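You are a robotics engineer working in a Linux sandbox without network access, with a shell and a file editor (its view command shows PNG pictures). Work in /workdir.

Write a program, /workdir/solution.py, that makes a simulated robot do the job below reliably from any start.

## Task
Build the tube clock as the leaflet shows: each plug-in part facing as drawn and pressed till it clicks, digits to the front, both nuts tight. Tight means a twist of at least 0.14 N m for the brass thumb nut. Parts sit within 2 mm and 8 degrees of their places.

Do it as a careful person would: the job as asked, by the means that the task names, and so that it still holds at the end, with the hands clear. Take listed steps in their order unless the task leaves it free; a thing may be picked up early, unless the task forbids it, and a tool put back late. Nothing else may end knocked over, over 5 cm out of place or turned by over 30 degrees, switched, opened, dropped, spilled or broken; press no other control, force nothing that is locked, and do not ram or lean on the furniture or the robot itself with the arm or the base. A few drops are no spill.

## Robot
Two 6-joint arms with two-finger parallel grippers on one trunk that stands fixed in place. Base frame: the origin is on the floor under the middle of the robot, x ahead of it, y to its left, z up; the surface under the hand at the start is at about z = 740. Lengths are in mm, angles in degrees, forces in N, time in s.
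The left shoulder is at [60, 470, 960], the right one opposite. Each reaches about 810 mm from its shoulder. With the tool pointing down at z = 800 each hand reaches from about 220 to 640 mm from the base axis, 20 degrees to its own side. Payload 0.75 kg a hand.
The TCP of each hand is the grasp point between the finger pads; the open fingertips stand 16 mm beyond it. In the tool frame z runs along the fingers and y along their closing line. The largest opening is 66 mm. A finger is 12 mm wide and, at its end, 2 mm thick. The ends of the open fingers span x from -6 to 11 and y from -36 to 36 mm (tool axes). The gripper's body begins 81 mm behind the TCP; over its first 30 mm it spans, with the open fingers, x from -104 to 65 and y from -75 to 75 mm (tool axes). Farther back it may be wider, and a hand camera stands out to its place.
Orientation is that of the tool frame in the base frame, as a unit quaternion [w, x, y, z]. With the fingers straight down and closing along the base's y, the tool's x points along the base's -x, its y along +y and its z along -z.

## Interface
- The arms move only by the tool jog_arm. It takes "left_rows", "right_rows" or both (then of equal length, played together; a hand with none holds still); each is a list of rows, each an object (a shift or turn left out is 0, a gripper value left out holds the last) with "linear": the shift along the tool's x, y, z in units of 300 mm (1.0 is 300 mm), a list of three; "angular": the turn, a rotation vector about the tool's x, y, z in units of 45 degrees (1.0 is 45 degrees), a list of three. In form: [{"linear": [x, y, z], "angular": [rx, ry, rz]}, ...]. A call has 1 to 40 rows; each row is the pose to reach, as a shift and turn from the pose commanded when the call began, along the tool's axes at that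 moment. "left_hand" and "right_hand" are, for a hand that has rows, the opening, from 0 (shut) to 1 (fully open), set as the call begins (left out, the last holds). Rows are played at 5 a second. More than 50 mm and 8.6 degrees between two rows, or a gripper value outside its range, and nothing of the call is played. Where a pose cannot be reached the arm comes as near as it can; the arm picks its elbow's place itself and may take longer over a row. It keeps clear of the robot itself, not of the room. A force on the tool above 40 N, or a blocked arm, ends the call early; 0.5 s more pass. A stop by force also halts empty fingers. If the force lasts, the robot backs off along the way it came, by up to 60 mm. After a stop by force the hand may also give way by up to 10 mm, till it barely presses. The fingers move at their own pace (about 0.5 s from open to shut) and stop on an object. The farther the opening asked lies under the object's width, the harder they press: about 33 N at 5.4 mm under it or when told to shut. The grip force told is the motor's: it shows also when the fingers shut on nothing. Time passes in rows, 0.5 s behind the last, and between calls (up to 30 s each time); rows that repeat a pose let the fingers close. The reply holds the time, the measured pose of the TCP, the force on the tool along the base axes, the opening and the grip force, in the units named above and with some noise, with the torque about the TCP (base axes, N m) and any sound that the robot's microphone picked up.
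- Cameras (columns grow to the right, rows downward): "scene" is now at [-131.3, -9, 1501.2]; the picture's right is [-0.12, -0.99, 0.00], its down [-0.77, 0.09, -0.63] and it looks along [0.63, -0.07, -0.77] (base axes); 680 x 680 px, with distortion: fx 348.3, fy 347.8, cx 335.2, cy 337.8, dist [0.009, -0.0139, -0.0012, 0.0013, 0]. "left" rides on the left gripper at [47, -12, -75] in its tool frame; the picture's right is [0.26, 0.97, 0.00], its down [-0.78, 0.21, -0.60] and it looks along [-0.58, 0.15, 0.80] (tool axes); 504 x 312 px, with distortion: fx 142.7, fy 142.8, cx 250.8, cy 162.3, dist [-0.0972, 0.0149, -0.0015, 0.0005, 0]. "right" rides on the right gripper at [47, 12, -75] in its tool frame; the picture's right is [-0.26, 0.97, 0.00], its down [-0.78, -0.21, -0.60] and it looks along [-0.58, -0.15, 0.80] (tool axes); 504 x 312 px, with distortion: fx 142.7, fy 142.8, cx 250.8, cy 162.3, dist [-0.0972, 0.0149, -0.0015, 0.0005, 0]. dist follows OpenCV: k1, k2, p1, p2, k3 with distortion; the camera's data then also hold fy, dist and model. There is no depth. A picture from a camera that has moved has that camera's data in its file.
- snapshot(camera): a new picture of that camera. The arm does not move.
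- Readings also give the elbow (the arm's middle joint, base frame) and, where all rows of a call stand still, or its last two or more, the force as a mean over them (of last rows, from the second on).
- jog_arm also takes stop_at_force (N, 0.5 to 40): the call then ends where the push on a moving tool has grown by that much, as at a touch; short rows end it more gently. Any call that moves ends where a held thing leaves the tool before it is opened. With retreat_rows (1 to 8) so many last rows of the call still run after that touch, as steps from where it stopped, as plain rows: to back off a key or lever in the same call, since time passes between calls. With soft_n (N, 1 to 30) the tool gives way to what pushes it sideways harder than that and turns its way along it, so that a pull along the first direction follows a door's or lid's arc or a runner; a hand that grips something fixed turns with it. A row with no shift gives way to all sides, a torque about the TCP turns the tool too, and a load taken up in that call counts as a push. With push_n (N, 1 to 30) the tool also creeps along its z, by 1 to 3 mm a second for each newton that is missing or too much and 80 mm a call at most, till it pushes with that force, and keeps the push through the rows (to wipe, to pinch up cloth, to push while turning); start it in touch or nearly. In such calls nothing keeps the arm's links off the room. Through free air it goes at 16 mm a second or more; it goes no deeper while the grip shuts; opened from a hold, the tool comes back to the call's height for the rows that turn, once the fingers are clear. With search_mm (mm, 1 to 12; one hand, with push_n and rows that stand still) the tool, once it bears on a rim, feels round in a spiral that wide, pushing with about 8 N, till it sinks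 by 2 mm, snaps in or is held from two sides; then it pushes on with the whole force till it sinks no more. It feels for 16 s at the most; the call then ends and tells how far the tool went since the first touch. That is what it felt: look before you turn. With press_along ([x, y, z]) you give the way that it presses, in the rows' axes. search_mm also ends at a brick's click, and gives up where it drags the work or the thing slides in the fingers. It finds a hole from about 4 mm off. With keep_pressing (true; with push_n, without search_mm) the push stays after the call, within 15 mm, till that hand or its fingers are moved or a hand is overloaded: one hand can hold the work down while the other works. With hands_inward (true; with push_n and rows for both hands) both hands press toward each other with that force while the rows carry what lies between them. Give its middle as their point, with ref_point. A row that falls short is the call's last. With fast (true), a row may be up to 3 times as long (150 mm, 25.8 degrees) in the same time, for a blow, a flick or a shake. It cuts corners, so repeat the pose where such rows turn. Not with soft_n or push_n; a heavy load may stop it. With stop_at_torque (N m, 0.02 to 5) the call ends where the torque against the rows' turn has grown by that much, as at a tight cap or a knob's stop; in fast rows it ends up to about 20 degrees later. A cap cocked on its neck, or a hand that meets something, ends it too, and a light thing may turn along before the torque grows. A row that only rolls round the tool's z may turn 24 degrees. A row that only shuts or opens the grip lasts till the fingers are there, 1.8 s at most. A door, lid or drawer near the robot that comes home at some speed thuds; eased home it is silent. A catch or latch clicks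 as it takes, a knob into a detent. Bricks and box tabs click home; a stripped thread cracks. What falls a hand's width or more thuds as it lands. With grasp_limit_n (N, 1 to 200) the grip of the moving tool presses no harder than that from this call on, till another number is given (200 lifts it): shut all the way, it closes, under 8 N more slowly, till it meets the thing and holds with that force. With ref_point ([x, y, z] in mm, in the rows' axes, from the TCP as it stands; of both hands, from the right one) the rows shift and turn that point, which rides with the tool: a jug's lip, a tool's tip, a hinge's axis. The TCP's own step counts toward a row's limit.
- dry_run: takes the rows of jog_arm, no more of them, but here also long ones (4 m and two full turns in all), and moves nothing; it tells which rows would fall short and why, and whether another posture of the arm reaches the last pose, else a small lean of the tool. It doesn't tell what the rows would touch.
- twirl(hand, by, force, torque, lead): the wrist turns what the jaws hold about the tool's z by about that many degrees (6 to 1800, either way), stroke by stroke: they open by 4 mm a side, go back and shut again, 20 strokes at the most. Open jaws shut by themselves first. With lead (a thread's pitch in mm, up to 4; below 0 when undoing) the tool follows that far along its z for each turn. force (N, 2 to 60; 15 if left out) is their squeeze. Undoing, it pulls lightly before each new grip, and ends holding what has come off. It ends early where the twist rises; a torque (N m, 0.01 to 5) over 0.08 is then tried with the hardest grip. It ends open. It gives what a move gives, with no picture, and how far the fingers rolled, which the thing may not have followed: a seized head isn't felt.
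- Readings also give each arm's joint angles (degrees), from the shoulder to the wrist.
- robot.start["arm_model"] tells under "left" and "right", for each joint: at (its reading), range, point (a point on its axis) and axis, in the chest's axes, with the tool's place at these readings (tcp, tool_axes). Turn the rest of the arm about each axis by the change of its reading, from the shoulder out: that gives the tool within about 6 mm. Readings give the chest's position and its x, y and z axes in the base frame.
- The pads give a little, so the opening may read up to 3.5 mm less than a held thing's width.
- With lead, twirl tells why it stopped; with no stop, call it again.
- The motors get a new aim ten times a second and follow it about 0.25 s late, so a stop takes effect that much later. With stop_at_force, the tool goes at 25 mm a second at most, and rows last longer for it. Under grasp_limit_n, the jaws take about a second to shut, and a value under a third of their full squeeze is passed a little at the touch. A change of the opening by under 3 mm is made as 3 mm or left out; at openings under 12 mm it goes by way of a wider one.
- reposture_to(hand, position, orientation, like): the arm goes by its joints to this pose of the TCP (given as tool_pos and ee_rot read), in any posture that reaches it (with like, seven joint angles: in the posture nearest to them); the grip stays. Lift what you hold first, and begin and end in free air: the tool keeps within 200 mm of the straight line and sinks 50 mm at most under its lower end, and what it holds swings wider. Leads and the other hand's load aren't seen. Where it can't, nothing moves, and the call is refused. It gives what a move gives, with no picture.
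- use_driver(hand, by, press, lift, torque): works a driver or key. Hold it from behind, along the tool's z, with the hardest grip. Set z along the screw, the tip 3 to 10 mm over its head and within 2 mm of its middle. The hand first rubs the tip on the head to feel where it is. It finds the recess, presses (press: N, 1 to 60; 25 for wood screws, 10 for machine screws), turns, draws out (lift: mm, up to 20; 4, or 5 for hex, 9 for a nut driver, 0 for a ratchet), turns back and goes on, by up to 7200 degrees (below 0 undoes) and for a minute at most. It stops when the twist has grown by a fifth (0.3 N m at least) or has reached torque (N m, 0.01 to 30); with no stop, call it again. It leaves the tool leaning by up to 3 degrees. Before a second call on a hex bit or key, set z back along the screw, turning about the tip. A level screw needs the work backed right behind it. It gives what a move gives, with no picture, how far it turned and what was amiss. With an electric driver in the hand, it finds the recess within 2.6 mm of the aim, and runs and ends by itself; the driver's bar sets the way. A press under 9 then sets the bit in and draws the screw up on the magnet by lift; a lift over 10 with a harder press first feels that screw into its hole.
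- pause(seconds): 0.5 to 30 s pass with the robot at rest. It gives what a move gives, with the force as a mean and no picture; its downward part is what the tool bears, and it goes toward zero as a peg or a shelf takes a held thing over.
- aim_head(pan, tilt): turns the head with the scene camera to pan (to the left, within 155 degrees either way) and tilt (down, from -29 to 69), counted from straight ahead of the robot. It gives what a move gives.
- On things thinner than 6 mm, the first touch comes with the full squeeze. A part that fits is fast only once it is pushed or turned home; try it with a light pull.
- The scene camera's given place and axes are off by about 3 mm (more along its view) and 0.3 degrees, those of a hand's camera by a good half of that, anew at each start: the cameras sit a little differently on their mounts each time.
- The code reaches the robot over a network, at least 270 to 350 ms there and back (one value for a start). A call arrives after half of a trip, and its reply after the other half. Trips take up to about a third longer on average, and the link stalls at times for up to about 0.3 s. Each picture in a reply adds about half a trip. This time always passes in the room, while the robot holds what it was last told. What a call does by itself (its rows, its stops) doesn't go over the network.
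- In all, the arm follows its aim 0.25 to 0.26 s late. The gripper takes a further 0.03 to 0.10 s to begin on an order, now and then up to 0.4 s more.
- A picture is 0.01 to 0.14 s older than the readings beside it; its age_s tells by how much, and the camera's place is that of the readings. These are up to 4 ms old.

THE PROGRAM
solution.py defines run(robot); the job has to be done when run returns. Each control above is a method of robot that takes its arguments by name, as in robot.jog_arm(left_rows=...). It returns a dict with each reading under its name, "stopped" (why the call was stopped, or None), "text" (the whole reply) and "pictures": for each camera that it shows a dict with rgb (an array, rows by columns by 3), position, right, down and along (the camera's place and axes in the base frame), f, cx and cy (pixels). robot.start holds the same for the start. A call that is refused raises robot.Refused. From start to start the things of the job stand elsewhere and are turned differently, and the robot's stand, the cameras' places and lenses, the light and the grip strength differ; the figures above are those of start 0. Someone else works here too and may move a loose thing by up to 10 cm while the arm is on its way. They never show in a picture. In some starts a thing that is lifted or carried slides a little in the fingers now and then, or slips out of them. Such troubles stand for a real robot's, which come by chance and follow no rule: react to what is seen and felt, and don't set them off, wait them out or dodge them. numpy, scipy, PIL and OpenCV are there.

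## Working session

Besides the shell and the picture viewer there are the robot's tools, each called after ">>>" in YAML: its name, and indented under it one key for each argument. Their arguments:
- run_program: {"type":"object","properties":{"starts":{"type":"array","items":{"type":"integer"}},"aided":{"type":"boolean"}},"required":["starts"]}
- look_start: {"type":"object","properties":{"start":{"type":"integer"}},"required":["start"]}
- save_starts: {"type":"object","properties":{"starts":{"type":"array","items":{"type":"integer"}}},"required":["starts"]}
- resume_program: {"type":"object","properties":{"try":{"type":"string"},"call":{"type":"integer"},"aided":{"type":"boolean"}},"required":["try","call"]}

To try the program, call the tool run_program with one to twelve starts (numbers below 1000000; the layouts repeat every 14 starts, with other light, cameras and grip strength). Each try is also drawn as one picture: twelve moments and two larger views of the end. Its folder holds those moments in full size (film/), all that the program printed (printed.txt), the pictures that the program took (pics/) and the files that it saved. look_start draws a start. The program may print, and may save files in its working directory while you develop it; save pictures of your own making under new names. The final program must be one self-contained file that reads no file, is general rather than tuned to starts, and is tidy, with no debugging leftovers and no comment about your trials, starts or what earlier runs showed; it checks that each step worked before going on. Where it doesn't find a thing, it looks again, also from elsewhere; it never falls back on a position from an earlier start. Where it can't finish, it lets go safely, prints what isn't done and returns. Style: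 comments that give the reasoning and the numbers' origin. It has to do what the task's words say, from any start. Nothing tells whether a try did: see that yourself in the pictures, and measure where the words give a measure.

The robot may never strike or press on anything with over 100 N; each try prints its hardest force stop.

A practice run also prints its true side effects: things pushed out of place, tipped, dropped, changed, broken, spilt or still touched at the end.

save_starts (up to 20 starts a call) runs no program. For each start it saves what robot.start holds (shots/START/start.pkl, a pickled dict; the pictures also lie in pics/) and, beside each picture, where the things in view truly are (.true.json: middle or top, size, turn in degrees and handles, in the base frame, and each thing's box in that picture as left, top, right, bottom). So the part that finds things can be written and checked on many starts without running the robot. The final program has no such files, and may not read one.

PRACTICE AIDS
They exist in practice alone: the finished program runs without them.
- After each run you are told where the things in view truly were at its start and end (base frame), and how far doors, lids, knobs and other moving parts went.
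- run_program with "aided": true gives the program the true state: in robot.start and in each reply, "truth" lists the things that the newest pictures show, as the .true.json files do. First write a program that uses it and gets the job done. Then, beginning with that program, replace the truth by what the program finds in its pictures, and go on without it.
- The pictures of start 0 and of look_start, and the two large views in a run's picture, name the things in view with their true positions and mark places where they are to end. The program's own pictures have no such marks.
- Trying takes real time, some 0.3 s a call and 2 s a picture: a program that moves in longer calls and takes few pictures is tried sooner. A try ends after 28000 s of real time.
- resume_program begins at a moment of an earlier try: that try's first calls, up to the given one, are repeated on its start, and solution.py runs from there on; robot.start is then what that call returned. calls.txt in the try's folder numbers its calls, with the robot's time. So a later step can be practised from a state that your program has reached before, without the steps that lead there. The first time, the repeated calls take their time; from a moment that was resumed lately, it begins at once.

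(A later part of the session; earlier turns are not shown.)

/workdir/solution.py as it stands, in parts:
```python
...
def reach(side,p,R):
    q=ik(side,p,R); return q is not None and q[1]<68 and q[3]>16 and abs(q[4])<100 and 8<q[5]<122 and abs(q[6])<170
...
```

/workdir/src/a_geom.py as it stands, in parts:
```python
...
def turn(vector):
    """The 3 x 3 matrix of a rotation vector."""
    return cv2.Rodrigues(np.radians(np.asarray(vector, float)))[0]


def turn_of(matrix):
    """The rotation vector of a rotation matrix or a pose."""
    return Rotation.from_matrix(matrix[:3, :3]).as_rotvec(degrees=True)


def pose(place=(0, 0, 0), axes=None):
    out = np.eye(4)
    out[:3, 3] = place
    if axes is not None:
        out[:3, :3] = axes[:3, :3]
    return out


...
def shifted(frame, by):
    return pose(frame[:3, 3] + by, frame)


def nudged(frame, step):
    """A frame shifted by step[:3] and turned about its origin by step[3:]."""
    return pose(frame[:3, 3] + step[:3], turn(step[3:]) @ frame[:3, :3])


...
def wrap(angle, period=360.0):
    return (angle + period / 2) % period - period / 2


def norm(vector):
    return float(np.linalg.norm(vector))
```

```bash
cd /workdir; cat > src/e_arm.py <<'EOF'

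# ----------------------------------------------------------------------------
# The arms.
# ----------------------------------------------------------------------------

# Link lengths as robot.start["arm_model"] gives them.
UPPER_ARM, FOREARM, HAND = np.array([59.55, 0.0, 300.0]), 300.0, 199.7
TOOL_DOWN = np.diag([-1.0, 1.0, -1.0])


def quaternion_axes(quaternion):
    w, x, y, z = quaternion
    return Rotation.from_quat([x, y, z, w]).as_matrix()


def camera_pose(picture):
    left, _, right = np.linalg.svd(np.stack([picture["right"], picture["down"], picture["along"]], 1))
    return pose(picture["position"], left @ right)


class Kinematics:
    """An arm's six joints, counted about the base's z or y when all stand at 0."""

    def __init__(self, shoulder):
        self.shoulder = np.asarray(shoulder, float)

    def chain(self, joints):
        """The tool's pose and its Jacobian (mm and degrees for a degree)."""
        axes, place, lines = np.eye(3), self.shoulder, []
        for angle, axis, link in zip(joints, (Z, Y, Y, Z, Y, Z), (0 * Z, UPPER_ARM, FOREARM * Z, 0 * Z, 0 * Z, HAND * Z)):
            lines.append((axes @ axis, place))
            axes = axes @ turn(axis * angle)
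            place = place + axes @ link
        directions, points = np.array(lines).transpose(1, 0, 2)
        return pose(place, axes), np.c_[np.radians(np.cross(directions, place - points)), directions].T

    def forward(self, joints):
        return self.chain(joints)[0]

    def inverse(self, tool):
        """The joints for a pose with the elbow up and the wrist bent down, or None beyond reach."""
        wrist = tool[:3, 3] - HAND * tool[:3, 2] - self.shoulder
        out, far, upper = np.hypot(*wrist[:2]), norm(wrist), norm(UPPER_ARM)
        cosine = (upper ** 2 + far ** 2 - FOREARM ** 2) / (2 * upper * far)
        if abs(cosine) >= 1:
            return None
        waist = np.degrees(np.arctan2(wrist[1], wrist[0]))
        first = np.arctan2(out, wrist[2]) - np.arccos(cosine)
        second = np.degrees(np.arctan2(out - upper * np.sin(first), wrist[2] - upper * np.cos(first)))
        shoulder = np.degrees(first - np.arctan2(UPPER_ARM[0], UPPER_ARM[2]))
        rest = (turn(Z * waist) @ turn(Y * second)).T @ tool[:3, :3]
        roll, bend, spin = np.degrees([np.arctan2(rest[1, 2], rest[0, 2]), np.arccos(np.clip(rest[2, 2], -1, 1)),
                                       np.arctan2(rest[2, 1], -rest[2, 0])])
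        return np.array([waist, shoulder, second - shoulder, roll, bend, spin])


class Arm(Kinematics):
    def __init__(self, link, side):
        model = link.robot.start["arm_model"][side]
        super().__init__(np.add(link.robot.start["chest position"], model["point"][1]))
        self.link, self.side = link, side
        self.signs = np.ones(6) if side == "right" else np.array([-1.0, 1, 1, -1, 1, -1])
        self.offsets = np.zeros(6)
        self.read(link.robot.start)
        self.order = self.joints.copy()
        self.slack = np.array([0.2, 0.7, 0.55, 0.8, 0.3, 0.45])
        self.unsure = np.array([np.diag([0.3, 0.3 * slack]) ** 2 for slack in self.slack])
        link.arms.append(self)

    def read(self, reply):
        """The joint readings are rounded to 0.1 degrees, a millimetre at the tool; the pose sharpens them."""
        joints = np.delete(reply[self.side + "_joint angles"], 2) * self.signs
        told = pose(reply[self.side + "_tool_pos"], quaternion_axes(reply[self.side + "_ee_rot"]))
        tool, jacobian = self.chain(joints)
        weights = 1 / np.array([0.1, 0.1, 0.1, 0.05, 0.05, 0.05])
        rows = np.vstack([jacobian * weights[:, None], np.eye(6) / 0.04])
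        self.joints = joints + np.linalg.lstsq(rows, np.r_[gap(told, tool) * weights, np.zeros(6)], rcond=None)[0]
        self.told = told
        self.force = np.array(reply[self.side + "_wrist_force"], float)
        self.opening = float(reply[self.side + "_opening"])

    @property
    def tool(self):
        return self.forward(self.joints + self.offsets)

    def solve(self, tool):
        joints = self.inverse(tool)
        return None if joints is None else joints - self.offsets

    def play(self, orders, **options):
        """Sends a list of joint orders as rows.  Gives the last reply."""
        steps, last = [], self.order
        for order in orders:
            step = gap(self.forward(order), self.forward(last))
            count = int(max(norm(step[:3]) / 44, norm(step[3:]) / 7.8)) + 1
            steps += [last + (order - last) * (k + 1) / count for k in range(count)]
            last = order
        for first in range(0, len(steps), 40):
            part, back = steps[first:first + 40], inv(self.forward(self.order))
            moves = [back @ self.forward(order) for order in part]
            rows = [{"linear": (move[:3, 3] / 300).tolist(), "angular": (turn_of(move) / 45).tolist()} for move in moves]
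            reply = self.link.call("jog_arm", **{self.side + "_rows": rows}, **options)
            self.order = part[-1]
            if reply["stopped"] or "out of reach" in reply["text"]:
                self.order = self.joints.copy()
                break
        return reply

    def follow(self, path, hold=3, learn=True, **options):
        """Takes the joints along a path, each led by its slack, and then eases them."""
        orders, last, way = [], self.joints, np.zeros(6)
        start = self.joints
        for joints in path:
            moving = np.abs(joints - last) > 0.025
            way = np.where(moving, np.sign(joints - last), way)
            last = np.where(moving, joints, last)
            orders.append(joints + way * self.slack)
        reply = self.play(orders + orders[-1:] * hold + [path[-1]], **options)
        if learn and not reply["stopped"]:
            self.learn(path[-1] - self.joints, way, np.abs(path[-1] - start))
        return reply

    def learn(self, short, way, travel):
        for k in range(6):
            self.unsure[k] += np.diag([0.03 + 0.02 * travel[1:3].max(), 0.02 + 0.004 * travel[1:3].max()]) ** 2
            if way[k]:
                effect = np.array([1.0, way[k]])
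                gain = self.unsure[k] @ effect / (effect @ self.unsure[k] @ effect + 0.05 ** 2)
                self.order[k] -= gain[0] * short[k]
                self.slack[k] = np.clip(self.slack[k] + gain[1] * short[k], 0.05, 2.5)
                self.unsure[k] -= np.outer(gain, effect @ self.unsure[k])

    def line(self, target, pace=30.0):
        """Joint positions along the straight way to a pose."""
        start, goal = self.tool, self.solve(target)
        spin = goal[5] - self.joints[5]
        step = gap(target @ pose(axes=turn(-Z * spin)), start)
        count = int(max(norm(step[:3]) / pace, norm(step[3:]) / 5, abs(spin) / 6.5)) + 1
        path = []
        for k in range(1, count):
            joints = self.solve(nudged(start, step * k / count) @ pose(axes=turn(Z * spin * k / count)))
            even = self.joints + (goal - self.joints) * k / count
            if joints is None:
                joints = even
            joints[5] = even[5] + wrap(joints[5] - even[5])
            path.append(joints)
        return path + [goal]

    def move(self, target, pace=30.0, **options):
        return self.follow(self.line(target, pace), **options)


class Link:
    def __init__(self, robot):
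        self.robot, self.arms = robot, []

    def call(self, name, **arguments):
        reply = getattr(self.robot, name)(**arguments)
        if "left_tool_pos" in reply:
            for arm in self.arms:
                arm.read(reply)
        return reply

EOF
cat > dev/build.sh <<'EOF'
#!/bin/bash
cd /workdir; cat src/[a-z]_*.py "$@" > solution.py
EOF
chmod +x dev/build.sh
cat > dev/e2.py <<'EOF'
def run(robot):
    np.set_printoptions(suppress=True,precision=2,linewidth=200)
    f=open('out.txt','w')
    link=Link(robot); L=Arm(link,'left'); R=Arm(link,'right'); rng=np.random.default_rng(0)
    for A,p in ((R,(330,-60,840)),(L,(330,150,860))):
        T=pose(p,TOOL_DOWN); A.move(T); print('big',gap(A.tool,T),file=f)
        E=[]
        for i in range(10):
            T=nudged(T,np.r_[rng.normal(size=3)*rng.choice([1,3,8]),rng.normal(size=3)*.5]); e=[]
            for k in range(3):
                A.move(T); e.append(gap(A.tool,T))
            E.append(e); print(np.array(e)[:,:3].ravel(),A.slack,file=f)
        print(np.sqrt((np.array(E)[2:]**2).mean(0)),file=f)
        for i in range(3):
            link.call('pause',seconds=1); print('creep',gap(A.tool,T),file=f)
        A.move(shifted(T,[0,np.sign(p[1])*200,50]))
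    f.close()
EOF
dev/build.sh dev/e2.py
```

```text
(no output)
```

>>> run_program:
  starts: [3,9]

```text
start 3: the program ran to its end; ended at 134 s after 70 calls; force stops 0; side effects: none; picture: runs/008_start3/film.png
truly, at the start (base frame, mm): clock base middle [342.0, 34.0, 764.0], turned -97.0 degrees; gold cover plate middle [581.0, -183.0, 753.0], turned -87.0 degrees; black sleeve middle [531.0, -321.0, 749.0], turned -61.0 degrees; black sleeve middle [402.0, -107.0, 749.0], turned -158.0 degrees; controller chip middle [601.0, -464.0, 744.0], turned -64.0 degrees; red power module middle [513.0, -164.0, 748.0], turned 82.0 degrees; blue timer module middle [401.0, -186.0, 746.0], turned -144.0 degrees; brass thumb nut middle [591.0, -337.0, 746.0], turned -116.0 degrees; brass thumb nut middle [668.0, -280.0, 746.0], turned -100.0 degrees; digit tube middle [472.0, 145.0, 778.0], turned -83.0 degrees; digit tube middle [471.0, 99.0, 778.0], turned -105.0 degrees; digit tube middle [470.0, 53.0, 778.0], turned -66.0 degrees; digit tube middle [524.0, 144.0, 778.0], turned -96.0 degrees; digit tube middle [523.0, 98.0, 778.0], turned -79.0 degrees; digit tube middle [522.0, 52.0, 778.0], turned -119.0 degrees; tube rack middle [497.0, 99.0, 748.0], turned -91.0 degrees
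truly, at the end (base frame, mm): clock base middle [342.0, 34.0, 764.0], turned -97.0 degrees; gold cover plate middle [581.0, -183.0, 753.0], turned -87.0 degrees; black sleeve middle [531.0, -321.0, 749.0], turned -61.0 degrees; black sleeve middle [402.0, -107.0, 749.0], turned -158.0 degrees; red power module middle [513.0, -164.0, 748.0], turned 82.0 degrees; blue timer module middle [401.0, -186.0, 746.0], turned -144.0 degrees; brass thumb nut middle [591.0, -337.0, 746.0], turned -116.0 degrees; brass thumb nut middle [668.0, -280.0, 746.0], turned -100.0 degrees; digit tube middle [472.0, 145.0, 778.0], turned -83.0 degrees; digit tube middle [471.0, 99.0, 778.0], turned -105.0 degrees; digit tube middle [470.0, 53.0, 778.0], turned -66.0 degrees; digit tube middle [524.0, 144.0, 778.0], turned -96.0 degrees; digit tube middle [523.0, 98.0, 778.0], turned -79.0 degrees; digit tube middle [522.0, 52.0, 778.0], turned -119.0 degrees; green solder spool middle [542.0, 340.0, 754.0], turned -75.0 degrees; blue tape gun middle [561.0, 439.0, 769.0], turned 10.0 degrees

start 9: the program ran to its end; ended at 136 s after 70 calls; force stops 0; side effects: none; picture: runs/008_start9/film.png
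truly, at the start (base frame, mm): clock base middle [319.0, -158.0, 764.0], turned -97.0 degrees; gold cover plate middle [591.0, 47.0, 753.0], turned -91.0 degrees; black sleeve middle [444.0, -260.0, 749.0], turned -166.0 degrees; black sleeve middle [409.0, -56.0, 749.0], turned -157.0 degrees; controller chip middle [451.0, 43.0, 744.0], turned 74.0 degrees; red power module middle [472.0, -114.0, 748.0], turned -15.0 degrees; blue timer module middle [653.0, -416.0, 746.0], turned 104.0 degrees; round buzzer middle [517.0, -122.0, 746.0], turned -25.0 degrees; brass thumb nut middle [563.0, -255.0, 746.0], turned -18.0 degrees; brass thumb nut middle [659.0, -135.0, 746.0], turned -87.0 degrees; digit tube middle [400.0, 260.0, 778.0], turned -77.0 degrees; digit tube middle [404.0, 214.0, 778.0], turned -99.0 degrees; digit tube middle [408.0, 168.0, 778.0], turned -60.0 degrees; digit tube middle [451.0, 264.0, 778.0], turned -90.0 degrees; digit tube middle [456.0, 219.0, 778.0], turned -73.0 degrees; digit tube middle [460.0, 173.0, 778.0], turned -113.0 degrees
truly, at the end (base frame, mm): clock base middle [319.0, -158.0, 764.0], turned -97.0 degrees; gold cover plate middle [591.0, 47.0, 753.0], turned -91.0 degrees; black sleeve middle [444.0, -260.0, 749.0], turned -166.0 degrees; black sleeve middle [409.0, -56.0, 749.0], turned -157.0 degrees; controller chip middle [451.0, 43.0, 744.0], turned 74.0 degrees; red power module middle [472.0, -114.0, 748.0], turned -15.0 degrees; blue timer module middle [653.0, -416.0, 746.0], turned 104.0 degrees; brass thumb nut middle [563.0, -255.0, 746.0], turned -18.0 degrees; brass thumb nut middle [659.0, -135.0, 746.0], turned -87.0 degrees; digit tube middle [400.0, 260.0, 778.0], turned -77.0 degrees;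 digit tube middle [404.0, 214.0, 778.0], turned -99.0 degrees; digit tube middle [408.0, 168.0, 778.0], turned -60.0 degrees; digit tube middle [451.0, 264.0, 778.0], turned -90.0 degrees; digit tube middle [456.0, 219.0, 778.0], turned -73.0 degrees; digit tube middle [460.0, 173.0, 778.0], turned -113.0 degrees; tube rack middle [430.0, 216.0, 748.0], turned -85.0 degrees
```

```bash
cd /workdir; cat runs/008_start3/out.txt; grep -v '^\[[ -][0-9 ]*\.[0-9 ].*\] \[' runs/008_start9/out.txt; grep '\] \[' runs/008_start9/out.txt | sed -n '10p;20p'
```

```text
big [ 0.38 -1.93 -3.14 -0.92 -0.49  0.1 ]
[ 2.83 -0.14  0.27  0.25 -1.71 -2.63 -0.17  2.09  1.26] [0.05 0.79 0.23 0.32 0.11 0.15]
[-0.88 -0.69  0.01 -0.06  0.25 -1.24  0.63  0.04 -0.75] [0.07 0.81 0.19 0.24 0.17 0.09]
[-0.17 -0.01  0.26 -0.68 -0.9  -0.48  0.31  0.72  0.58] [0.08 0.78 0.16 0.21 0.19 0.05]
[-0.21 -1.52 -0.73 -0.47  1.09 -0.55  0.47  0.03 -0.31] [0.05 0.78 0.18 0.22 0.12 0.09]
[ 1.48 -0.54 -0.85 -0.77  0.2   0.33 -0.92 -0.01  0.42] [0.08 0.82 0.22 0.2  0.12 0.05]
[ 0.69 -0.53 -0.19  0.03 -0.13  0.96  0.11 -0.04  1.15] [0.1  0.81 0.28 0.1  0.23 0.1 ]
[ 0.96 -0.24  0.78 -0.79  0.12  0.87 -0.48 -0.   -0.41] [0.05 0.79 0.24 0.05 0.35 0.05]
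[-0.91  0.1   0.39  0.69  1.8  -0.44 -0.09  0.04  0.3 ] [0.07 0.79 0.2  0.06 0.08 0.07]
[-0.1  -0.45 -0.97 -0.11 -0.18 -0.01 -0.03 -0.13 -0.79] [0.06 0.78 0.25 0.06 0.05 0.05]
[ 0.3   0.11 -0.22  0.71  0.21  0.03 -0.36 -0.44  0.34] [0.07 0.8  0.29 0.05 0.05 0.08]
[[0.76 0.63 0.62 0.19 0.14 0.18]
 [0.6  0.82 0.56 0.19 0.15 0.17]
 [0.44 0.3  0.6  0.11 0.14 0.1 ]]
creep [-0.2  -0.29  0.62 -0.01  0.09 -0.1 ]
creep [-0.13 -0.1   0.82  0.05  0.1  -0.12]
creep [-0.02  0.12  1.01  0.07  0.09 -0.12]
big [ 0.05 -0.64 -2.27  0.24  0.03 -0.18]
[-1.44 -0.68  0.61  0.77  0.2   1.04 -0.71  0.82 -0.54] [0.22 0.75 0.42 0.42 0.19 0.52]
[ 0.44  0.51  0.82  0.66  0.62  0.58  0.65 -0.96 -0.15] [0.2  0.72 0.42 0.37 0.19 0.46]
[ 0.4   0.03 -0.38 -0.49 -0.67  0.32 -1.12  0.18 -0.04] [0.22 0.72 0.38 0.31 0.18 0.44]
[-0.5   0.99  0.26  0.51 -0.11  0.21 -1.24  0.47  0.11] [0.19 0.68 0.47 0.19 0.18 0.28]
[ 1.14 -0.26  0.07  0.87 -0.09  0.1  -1.56  0.68 -1.39] [0.17 0.69 0.43 0.19 0.18 0.22]
[ 0.34  0.16  0.37 -0.14  0.55  0.05  0.11 -0.71  0.26] [0.2  0.69 0.39 0.23 0.17 0.1 ]
[-0.54 -0.6  -0.16  0.13 -0.5   1.19  0.2   1.43 -0.78] [0.22 0.7  0.31 0.28 0.07 0.09]
[-0.47 -0.04 -0.43 -0.74 -0.2   0.86  0.45  0.05  0.2 ] [0.19 0.72 0.33 0.13 0.06 0.06]
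[ 0.8   0.99 -0.42 -0.71  1.23  0.05 -0.29 -1.15 -0.33] [0.14 0.67 0.34 0.15 0.14 0.05]
[ 1.17 -0.68  0.31 -0.01 -0.64 -0.28 -0.22 -0.32  0.05] [0.18 0.67 0.37 0.2  0.17 0.15]
[[0.74 0.6  0.32 0.14 0.13 0.24]
 [0.54 0.61 0.55 0.11 0.18 0.15]
 [0.84 0.77 0.59 0.16 0.18 0.19]]
creep [-0.22 -0.32  0.05  0.01 -0.1   0.18]
creep [-0.35 -0.28  0.04  0.   -0.11  0.18]
creep [-0.32 -0.31  0.09 -0.03 -0.14  0.18]
big [ 1.17 -1.3  -3.07 -0.81 -0.33 -0.17]
[[0.57 1.34 1.27 0.24 0.13 0.2 ]
 [0.69 0.55 0.92 0.17 0.15 0.16]
 [1.08 0.85 1.38 0.15 0.2  0.16]]
creep [ 1.79  1.87  1.48  0.36 -0.21 -0.12]
creep [ 1.67  1.65  1.47  0.35 -0.2  -0.12]
creep [ 1.55  1.51  1.41  0.32 -0.2  -0.11]
big [-0.25 -0.08 -1.31  0.06  0.14 -0.06]
[[1.33 1.25 0.78 0.24 0.23 0.22]
 [0.59 0.8  0.52 0.13 0.16 0.18]
 [0.83 0.81 0.7  0.13 0.15 0.11]]
creep [-0.42  0.15 -0.05  0.13  0.24 -0.24]
creep [-0.05 -0.21  0.29  0.07  0.15 -0.25]
creep [ 0.17 -0.43  0.67  0.04  0.13 -0.25]
[ 0.2   1.54 -1.19  0.73 -0.34 -1.01  1.84  2.07  1.59] [0.11 0.87 0.3  0.06 0.11 0.1 ]
[-1.53  1.58  0.06  0.89 -0.15  0.36 -1.03  0.16 -0.35] [0.14 0.74 0.19 0.06 0.06 0.1 ]
```

```bash
cd /workdir; ls; ls runs; cat dev/build.sh; cat src/a_geom.py src/b_models.py
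```

```text
dev
pics
runs
shots
solution.py
src
start0
v
002_start3
003_start0
004_start3
005_start3
006_start3
006_start7
007_start3
008_start3
008_start9
#!/bin/bash
cd /workdir; cat src/[a-z]_*.py "$@" > solution.py
import time

import cv2
import numpy as np
from scipy.spatial.transform import Rotation

# ----------------------------------------------------------------------------
# Poses.  A pose is a 4 x 4 matrix; lengths are in mm, angles in degrees.
# ----------------------------------------------------------------------------

X, Y, Z = np.eye(3)


def turn(vector):
    """The 3 x 3 matrix of a rotation vector."""
    return cv2.Rodrigues(np.radians(np.asarray(vector, float)))[0]


def turn_of(matrix):
    """The rotation vector of a rotation matrix or a pose."""
    return Rotation.from_matrix(matrix[:3, :3]).as_rotvec(degrees=True)


def pose(place=(0, 0, 0), axes=None):
    out = np.eye(4)
    out[:3, 3] = place
    if axes is not None:
        out[:3, :3] = axes[:3, :3]
    return out


def level(x, y, z, yaw=0.0):
    """The pose of a thing that stands upright."""
    return pose((x, y, z), turn(Z * yaw))


def inv(frame):
    return pose(-frame[:3, :3].T @ frame[:3, 3], frame[:3, :3].T)


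def carry(frame, points):
    """Points given in a frame, as seen from outside of it."""
    return np.asarray(points, float) @ frame[:3, :3].T + frame[:3, 3]


def shifted(frame, by):
    return pose(frame[:3, 3] + by, frame)


def nudged(frame, step):
    """A frame shifted by step[:3] and turned about its origin by step[3:]."""
    return pose(frame[:3, 3] + step[:3], turn(step[3:]) @ frame[:3, :3])


def gap(frame, other):
    """The step that takes other to frame."""
    return np.r_[frame[:3, 3] - other[:3, 3], turn_of(frame[:3, :3] @ other[:3, :3].T)]


def yaw_of(frame):
    return np.degrees(np.arctan2(frame[1, 0] - frame[0, 1], frame[0, 0] + frame[1, 1]))


def tilt_of(frame):
    return np.degrees(np.arccos(np.clip(frame[2, 2], -1, 1)))


def wrap(angle, period=360.0):
    return (angle + period / 2) % period - period / 2


def norm(vector):
    return float(np.linalg.norm(vector))


PAINTS = {
    "walnut": (105, 72, 55), "board": (58, 82, 62), "ring": (235, 230, 220), "ring wall": (150, 160, 150),
    "black": (38, 38, 40), "red": (165, 55, 45), "blue": (50, 80, 165), "yellow": (235, 200, 50),
    "silver": (205, 205, 205), "brass": (185, 145, 50), "gold": (205, 165, 70), "pads": (85, 100, 62),
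    "hole": (15, 15, 15), "beech": (215, 180, 130), "navy": (30, 35, 80), "white": (235, 235, 235),
}

FINGER = [np.array(points, float) for points in (
    [(0, 0, 17), (9, 0.4, 18), (9.1, 2.5, 16), (16.4, 18, -20), (13, 3, -26), (22, 25, -44),
     (20, 5.5, -69), (-25, 35, -55), (-28, 8.5, -71)],
    [(20, 11.5, -33), (24, 8, -42), (22, 9, -56), (14, 33, -33), (26, 33, -44), (22.5, 28, -56),
     (-20, 10, -60), (-18, 34, -71)],
    [(-2, 30, -52), (17, 29, -52), (14, 12, -85), (14, 34, -87), (-30, 12, -85), (-30, 45, -85),
     (-27, 10, -55)])]
FINGER_EDGES = [np.array([(-3.2, 0.84, 10), (-14.0, 3.78, -20)]), np.array([(9.94, 4.24, 12), (13.97, 12.92, -8)])]
```

```bash
cd /workdir; cat src/c_vision.py src/d_look.py
```

```text
# ----------------------------------------------------------------------------
# Seeing.  A thing is measured by drawing its model as the camera would see it
# and moving the model until drawing and picture agree.
# ----------------------------------------------------------------------------

# Four rays a pixel, on a turned grid so that edges fall in quarter-pixel steps.
SUB_PIXELS = np.array([(-1, -3), (3, -1), (1, 3), (-3, 1)]) / 8.0
LENS_BLUR = 0.8
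FAR = np.float32(1e6)


def blur(image, sigma):
    if sigma <= 0:
        return image
    return cv2.GaussianBlur(image, (0, 0), sigma, borderType=cv2.BORDER_REPLICATE).reshape(image.shape)


def grow(mask, pixels):
    disc = cv2.getStructuringElement(cv2.MORPH_ELLIPSE, (2 * pixels + 1, 2 * pixels + 1))
    return cv2.dilate(mask.astype(np.uint8), disc) > 0


class Lens:
    """A camera's pixels and their rays, with OpenCV's distortion model."""

    def __init__(self, picture):
        self.height, self.width = picture["rgb"].shape[:2]
        self.focus = np.array([picture["f"], picture.get("fy", picture["f"])])
        self.middle = np.array([picture["cx"], picture["cy"]])
        self.dist = np.array(picture.get("dist", np.zeros(5)), float)
        grid = np.stack(np.meshgrid(np.arange(self.width), np.arange(self.height)), -1)
        rays = self.rays(grid)[..., :2]
        by_row, by_column = np.gradient(rays, axis=(0, 1))
        slope = np.stack([by_column, by_row], -1)
        self.flat = rays.astype(np.float32)
        self.sub = np.stack([rays + slope @ offset for offset in SUB_PIXELS]).astype(np.float32)
        self.stretch = np.linalg.inv(slope).astype(np.float32)
        self.widest = 1.3 * np.linalg.norm(rays, axis=-1).max()

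    def bend(self, flat):
        k1, k2, p1, p2, k3 = self.dist
        x, y = flat[..., 0], flat[..., 1]
        r2 = x * x + y * y
        scale = 1 + r2 * (k1 + r2 * (k2 + r2 * k3))
        return np.stack([x * scale + 2 * p1 * x * y + p2 * (r2 + 2 * x * x),
                         y * scale + 2 * p2 * x * y + p1 * (r2 + 2 * y * y)], -1)

    def rays(self, pixels):
        wanted = (np.asarray(pixels, float) - self.middle) / self.focus
        flat = wanted.copy()
        for _ in range(25):
            flat -= 0.8 * (self.bend(flat) - wanted)
        return np.concatenate([flat, np.ones_like(flat[..., :1])], -1)

    def pixels(self, points):
        """Where points in the camera's frame fall; those behind it land outside the picture."""
        flat = points[..., :2] / np.maximum(points[..., 2:], 1e-3)
        flat = flat / np.maximum(np.linalg.norm(flat, axis=-1, keepdims=True) / self.widest, 1)
        return self.bend(flat) * self.focus + self.middle

    def window(self, points, margin):
        """The part of the picture that holds these points, as left, top, right, bottom."""
        at = self.pixels(points)
        size = (self.width, self.height)
        return (*np.clip(np.floor(at.min(0) - margin), 0, size).astype(int),
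                *np.clip(np.ceil(at.max(0) + margin + 1), 0, size).astype(int))


class Solid:
    """An upright prism.  Its outline and its holes are (x, y, radius) or (x, y, half length, half width).

    top, side and inner name its paints; faces with the same name share one colour.
    """

    def __init__(self, outline, low, high, top, side=None, holes=(), inner=None):
        self.outline, self.low, self.high, self.holes = outline, low, high, holes
        self.top, self.side = top, side or top
        self.inner = inner or self.side
        x, y, a, b = *outline[:3], outline[-1]
        if len(outline) == 3:
            rim = [(1.083 * np.cos(t), 1.083 * np.sin(t)) for t in np.arange(8) * np.pi / 4]
        else:
            rim = [(i, j) for i in (-1, -0.5, 0, 0.5, 1) for j in (-1, 1)]
        self.corners = np.array([(x + a * i, y + b * j, z) for i, j in rim for z in (low, high)])

    def moved(self, x, y, z):
        def shift(shape):
            return (shape[0] + x, shape[1] + y) + tuple(shape[2:])
        return Solid(shift(self.outline), self.low + z, self.high + z, self.top, self.side,
                     [shift(hole) for hole in self.holes], self.inner)


def crossing(shape, eye, dx, dy):
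    """Where rays enter and leave an upright outline, and whether they do so through its ends."""
    ex, ey = np.float32(eye[0] - shape[0]), np.float32(eye[1] - shape[1])
    if len(shape) == 3:
        square = dx * dx + dy * dy
        middle = -(ex * dx + ey * dy) / square
        rest = np.float32(shape[2] ** 2) * square - (ex * dy - ey * dx) ** 2
        half = np.sqrt(np.maximum(rest, 0)) / square
        return np.where(rest > 0, middle - half, FAR), middle + half, False, False
    mid_x, mid_y = -ex / dx, -ey / dy
    half_x, half_y = np.float32(shape[2]) / np.abs(dx), np.float32(shape[3]) / np.abs(dy)
    in_x, in_y, out_x, out_y = mid_x - half_x, mid_y - half_y, mid_x + half_x, mid_y + half_y
    return np.maximum(in_x, in_y), np.minimum(out_x, out_y), in_x > in_y, out_x < out_y


def draw(solids, seen, lens, window):
    """Casts rays at solids whose pose in the camera's frame is seen.

    Gives each ray's face number (0: none) and depth, and the faces as (paint, kind).
    """
    left, top, right, bottom = window
    flat = lens.sub[:, top:bottom, left:right]
    axes = seen[:3, :3].astype(np.float32)
    rays = [flat[..., 0] * axes[0, k] + flat[..., 1] * axes[1, k] + axes[2, k] for k in range(3)]
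    for ray in rays:
        ray[np.abs(ray) < 1e-6] = 1e-6
    eye = inv(seen)[:3, 3]
    depth = np.full(flat.shape[:3], FAR, np.float32)
    label = np.zeros(flat.shape[:3], np.int32)
    faces = {None: 0}

    def face(paint, kind):
        return faces.setdefault((paint, kind), len(faces))

    def wall(paint, kind, ends):
        if ends is False:
            return face(paint, kind)
        return np.where(ends, face(paint, kind + " end"), face(paint, kind))

    for solid in solids:
        a, b, c, d = lens.window(carry(seen, solid.corners), 2)
        part = np.s_[:, max(b - top, 0):max(d - top, 0), max(a - left, 0):max(c - left, 0)]
        dx, dy, dz = (ray[part] for ray in rays)
        if not dx.size:
            continue
        upper, lower = np.float32(solid.high - eye[2]) / dz, np.float32(solid.low - eye[2]) / dz
        lid, floor = np.minimum(upper, lower), np.maximum(upper, lower)
        enter, leave, ends, _ = crossing(solid.outline, eye, dx, dy)
        hit = np.maximum(lid, enter)
        what = np.where(lid >= enter, face(solid.top, "top"), wall(solid.side, "side", ends))
        for hole in solid.holes:
            enter, beyond, _, ends = crossing(hole, eye, dx, dy)
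            inside = (enter < hit) & (hit < beyond)
            hit = np.where(inside, beyond, hit)
            what = np.where(inside, wall(solid.inner, "inner", ends), what)
        nearer = (hit > 0) & (hit <= np.minimum(floor, leave)) & (hit < depth[part])
        np.copyto(depth[part], hit, where=nearer)
        np.copyto(label[part], what, where=nearer)
    return label, depth, list(faces)[1:]


def corners_of(solids):
    return np.concatenate([solid.corners for solid in solids])


def nominal(faces):
    """The faces' colours under even light; walls get a good half of what tops get."""
    return np.array([np.multiply(PAINTS[paint], 1.0 if kind == "top" else 0.55) for paint, kind in faces],
                    np.float32).reshape(-1, 3)


class Shot:
    """A picture, the pose of its camera and the pixels that show something else than the work."""

    def __init__(self, rgb, lens, camera, hidden=None):
        self.image = np.asarray(rgb, np.float32)
        self.lens, self.camera = lens, camera
        self.hidden = np.zeros(self.image.shape[:2], bool) if hidden is None else hidden

    def pixels(self, points):
        return self.lens.pixels(carry(inv(self.camera), points))

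    def on_level(self, pixels, height):
        """The points at that height that show in these pixels."""
        rays = self.lens.rays(pixels) @ self.camera[:3, :3].T
        return self.camera[:3, 3] + rays * (height - self.camera[2, 3]) / rays[..., 2:]

    def cover(self, solids, frame, margin=2):
        """The pixels that solids at this pose would fill."""
        seen = inv(self.camera) @ frame
        left, top, right, bottom = window = self.lens.window(carry(seen, corners_of(solids)), 2)
        mask = np.zeros_like(self.hidden)
        mask[top:bottom, left:right] = draw(solids, seen, self.lens, window)[0].any(0)
        return grow(mask, margin)

    def without(self, mask):
        return Shot(self.image, self.lens, self.camera, self.hidden | mask)


class Match:
    """A model at one pose, laid over a picture that is softened by soft pixels."""

    def __init__(self, shot, solids, frame, soft=0.0, window=None, stiff=3.0):
        self.frame, self.shot = frame, shot
        self.seen = inv(shot.camera) @ frame
        self.window = window or shot.lens.window(carry(self.seen, corners_of(solids)), 5 + 2.5 * soft)
        left, top, right, bottom = self.window
        self.part = np.s_[top:bottom, left:right]
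        self.score = self.shown = self.area = 0.0
        if min(right - left, bottom - top) < 6:
            return
        label, self.depth, self.faces = draw(solids, self.seen, shot.lens, self.window)
        size, count = label.shape[1:], len(self.faces) + 1
        slots = np.arange(size[0] * size[1]).reshape(size) * count
        shares = np.bincount((slots + label).ravel(), minlength=slots.size * count).astype(np.float32)
        self.sigma = float(np.hypot(LENS_BLUR, soft))
        self.shares = shares = blur(shares.reshape(*size, count) / len(SUB_PIXELS), self.sigma)
        free = (~shot.hidden[self.part]).astype(np.float32)
        self.body = 1 - shares[..., 0]
        self.area = float((self.body * free).sum())
        if self.area < 8:
            return
        self.shown = self.area / float(self.body.sum())
        self.image = self.spread(shot.image[self.part], free, soft)
        # What lies behind the thing is taken to go on from around it.
        around = free * (self.body < 0.04)
        self.ground = self.spread(self.image, around, 1.5 + soft, always=True)
        self.weight = free * (blur(self.body, 1.0 + 0.5 * soft) > 0.02)
        self.paint(stiff)

    @staticmethod
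    def spread(image, known, sigma, always=False):
        """A blur that draws on the known pixels alone; with always it fills the whole window."""
        if sigma <= 0:
            return image
        stack = np.dstack([image * known[..., None], known])
        sums = blur(stack, sigma)
        if always:
            sums += 0.01 * blur(stack, 2.5 * sigma) + 1e-4 * stack.mean((0, 1))
        return sums[..., :3] / np.maximum(sums[..., 3:], 1e-9)

    def paint(self, stiff):
        """Light differs from face to face, so each gets the colour that fits best; stiff pixels' worth
        of its nominal colour keeps the small ones sensible."""
        used = self.weight > 0
        shares = self.shares[used][:, 1:]
        rest = (self.image - self.shares[..., :1] * self.ground)[used]
        expected = nominal(self.faces)
        plain = shares @ expected
        self.gain = (plain * rest).sum() / max((plain * plain).sum(), 1e-6)
        self.colours = np.linalg.solve(shares.T @ shares + stiff * np.eye(len(expected)),
                                       shares.T @ rest + stiff * self.gain * expected).astype(np.float32)
        self.own = self.shares[..., 1:] @ self.colours
        self.drawn = self.own + self.shares[..., :1] * self.ground
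        self.error = self.edges(self.image - self.drawn)
        # The score is the share of the picture's edges that the drawing explains.
        left_over = (self.error ** 2).sum(-1)[used].sum()
        self.score = 1 - float(left_over / max((self.edges(self.image) ** 2).sum(-1)[used].sum(), 1e-6))

    def edges(self, image):
        """Takes out slow changes, such as shadows and sheen."""
        known = self.weight[..., None]
        sigma = 2.5 * self.sigma
        return (image - blur(image * known, sigma) / np.maximum(blur(known, sigma), 1e-4)) * known

    def equations(self):
        """The normal equations for a step of the pose (mm and degrees, in the camera's outer frame)."""
        lens, camera = self.shot.lens, self.shot.camera
        reach = int(2 * self.sigma + 1.5)
        depth = self.depth.min(0)
        nearby = cv2.erode(depth, np.ones((2 * reach + 1, 2 * reach + 1), np.uint8))
        depth = np.where(depth < FAR, cv2.erode(depth, np.ones((3, 3), np.uint8)), nearby)
        used = (self.weight > 0) & (depth < FAR)
        slopes = []
        for axis in (1, 0):
            slope = np.gradient(self.own, axis=axis) - self.ground * np.gradient(self.body, axis=axis)[..., None]
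            slopes.append(self.edges(slope)[used])
        flat, depth = lens.flat[self.part][used], depth[used]
        across = np.zeros((len(flat), 2, 3), np.float32)
        across[:, 0, 0] = across[:, 1, 1] = 1
        across[:, :, 2] = -flat
        per_mm = (lens.stretch[self.part][used] @ across / depth[:, None, None]) @ camera[:3, :3].T
        arms = carry(camera, np.c_[flat, np.ones(len(flat))] * depth[:, None]) - self.frame[:3, 3]
        flow = np.concatenate([per_mm, np.radians(np.cross(arms[:, None], per_mm))], -1)
        rows = -np.stack(slopes, -1) @ flow
        error = self.error[used]
        # Errors well above the usual ones come from things that the model lacks, and count less.
        size = blur((self.error ** 2).sum(-1), 1.0)[used] / 3
        usual = max(float(np.median(size)), 2.0)
        weight = 1 / (usual + 0.25 * size) / (4 * np.pi * self.sigma ** 2)
        weighted = (rows * weight[:, None, None]).reshape(-1, 6)
        return weighted.T @ rows.reshape(-1, 6), weighted.T @ error.ravel()


def fit(shots, solids, frame, doubt, softs=(2.0, 0.7, 0.0), prior=None, rounds=4):
    """Moves solids from frame to where one picture or several show them.

    doubt tells by how many mm and degrees the prior pose may be off.  The answer is the first
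    picture's Match, with the pose's information matrix as sure.
    """
    shots = shots if isinstance(shots, list) else [shots]
    prior = frame if prior is None else prior
    pull = np.diag(1 / np.square(np.asarray(doubt, float)))
    sure = pull
    for soft in softs:
        for _ in range(rounds):
            matches = [Match(shot, solids, frame, soft) for shot in shots]
            parts = [match.equations() for match in matches if match.shown]
            if not parts:
                break
            sure = pull + sum(part[0] for part in parts)
            step = np.linalg.solve(sure, sum(part[1] for part in parts) - pull @ gap(frame, prior))
            before = shots[0].pixels(carry(frame, solids[0].corners))
            moved = np.median(np.linalg.norm(
                shots[0].pixels(carry(nudged(frame, step), solids[0].corners)) - before, axis=-1))
            frame = nudged(frame, step * min(1, (1.5 + 1.5 * soft) / max(moved, 1e-6)))
            if moved < 0.06 + 0.2 * soft:
                break
    best = matches[0]
    best.frame, best.sure = frame, sure
    return best


def finger_points(points, opening, sign):
    return (points + (0, opening / 2, 0)) * (1, sign, 1)


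def finger_mask(lens, mount, opening):
    """The pixels of a hand's picture that its own fingers and body fill."""
    mask = np.zeros((lens.height, lens.width), np.uint8)
    steps = np.linspace(0, 1, 6, endpoint=False)[:, None]
    for piece in FINGER:
        for sign in (1, -1):
            points = carry(inv(mount), finger_points(piece, opening, sign))
            points[:, 2] = np.maximum(points[:, 2], 2)
            flat = (points[:, :2] / points[:, 2:]).astype(np.float32)
            hull = points[cv2.convexHull(flat, returnPoints=False)[:, 0]][:, None]
            rim = (hull * (1 - steps) + np.roll(hull, -1, 0) * steps).reshape(-1, 3)
            cv2.fillPoly(mask, [np.round(lens.pixels(rim) * 8).astype(np.int32)], 1, shift=3)
    mask[int(0.86 * lens.height):] = 1
    return grow(mask, 2)


def slide(shot, solids, frame, reach, soft=1.0):
    """Slides the model's drawing over the picture by up to reach pixels.

    Gives the best correlation and the pose moved across the line of sight to match.
    """
    seen = inv(shot.camera) @ frame
    left, top, right, bottom = window = shot.lens.window(carry(seen, corners_of(solids)), 3)
    if min(right - left, bottom - top) < 6:
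        return 0.0, frame
    label, _, faces = draw(solids, seen, shot.lens, window)
    inside = (label > 0).mean(0, dtype=np.float32) * ~shot.hidden[top:bottom, left:right]
    if inside.sum() < 8:
        return 0.0, frame
    drawn = blur(np.vstack([PAINTS["beech"], nominal(faces)]).astype(np.float32)[label].mean(0), soft + LENS_BLUR)
    drawn = (drawn - Match.spread(drawn, inside, 4 + soft)) * inside[..., None]
    image = Match.spread(shot.image, (~shot.hidden).astype(np.float32), soft + 0.1)
    image = (image - Match.spread(image, (~shot.hidden).astype(np.float32), 4 + soft)) * ~shot.hidden[..., None]
    image = np.pad(image, ((reach, reach), (reach, reach), (0, 0)))[top:bottom + 2 * reach, left:right + 2 * reach]
    energy = cv2.matchTemplate((image ** 2).sum(-1), inside.astype(np.float32), cv2.TM_CCORR)
    scores = cv2.matchTemplate(image, drawn.astype(np.float32), cv2.TM_CCORR) / np.sqrt(
        (energy + 20 * inside.sum()) * (drawn ** 2).sum() + 1e-6)
    row, column = np.unravel_index(scores.argmax(), scores.shape)
    rows, columns = np.nonzero(inside)
    middle = np.array([left + columns.mean(), top + rows.mean()])
    before, after = shot.lens.rays([middle, middle + (column - reach, row - reach)])
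    before, after = before / norm(before), after / norm(after)
    swing = pose(axes=turn(np.degrees(np.cross(before, after))))
    return float(scores.max()), shot.camera @ swing @ seen
```

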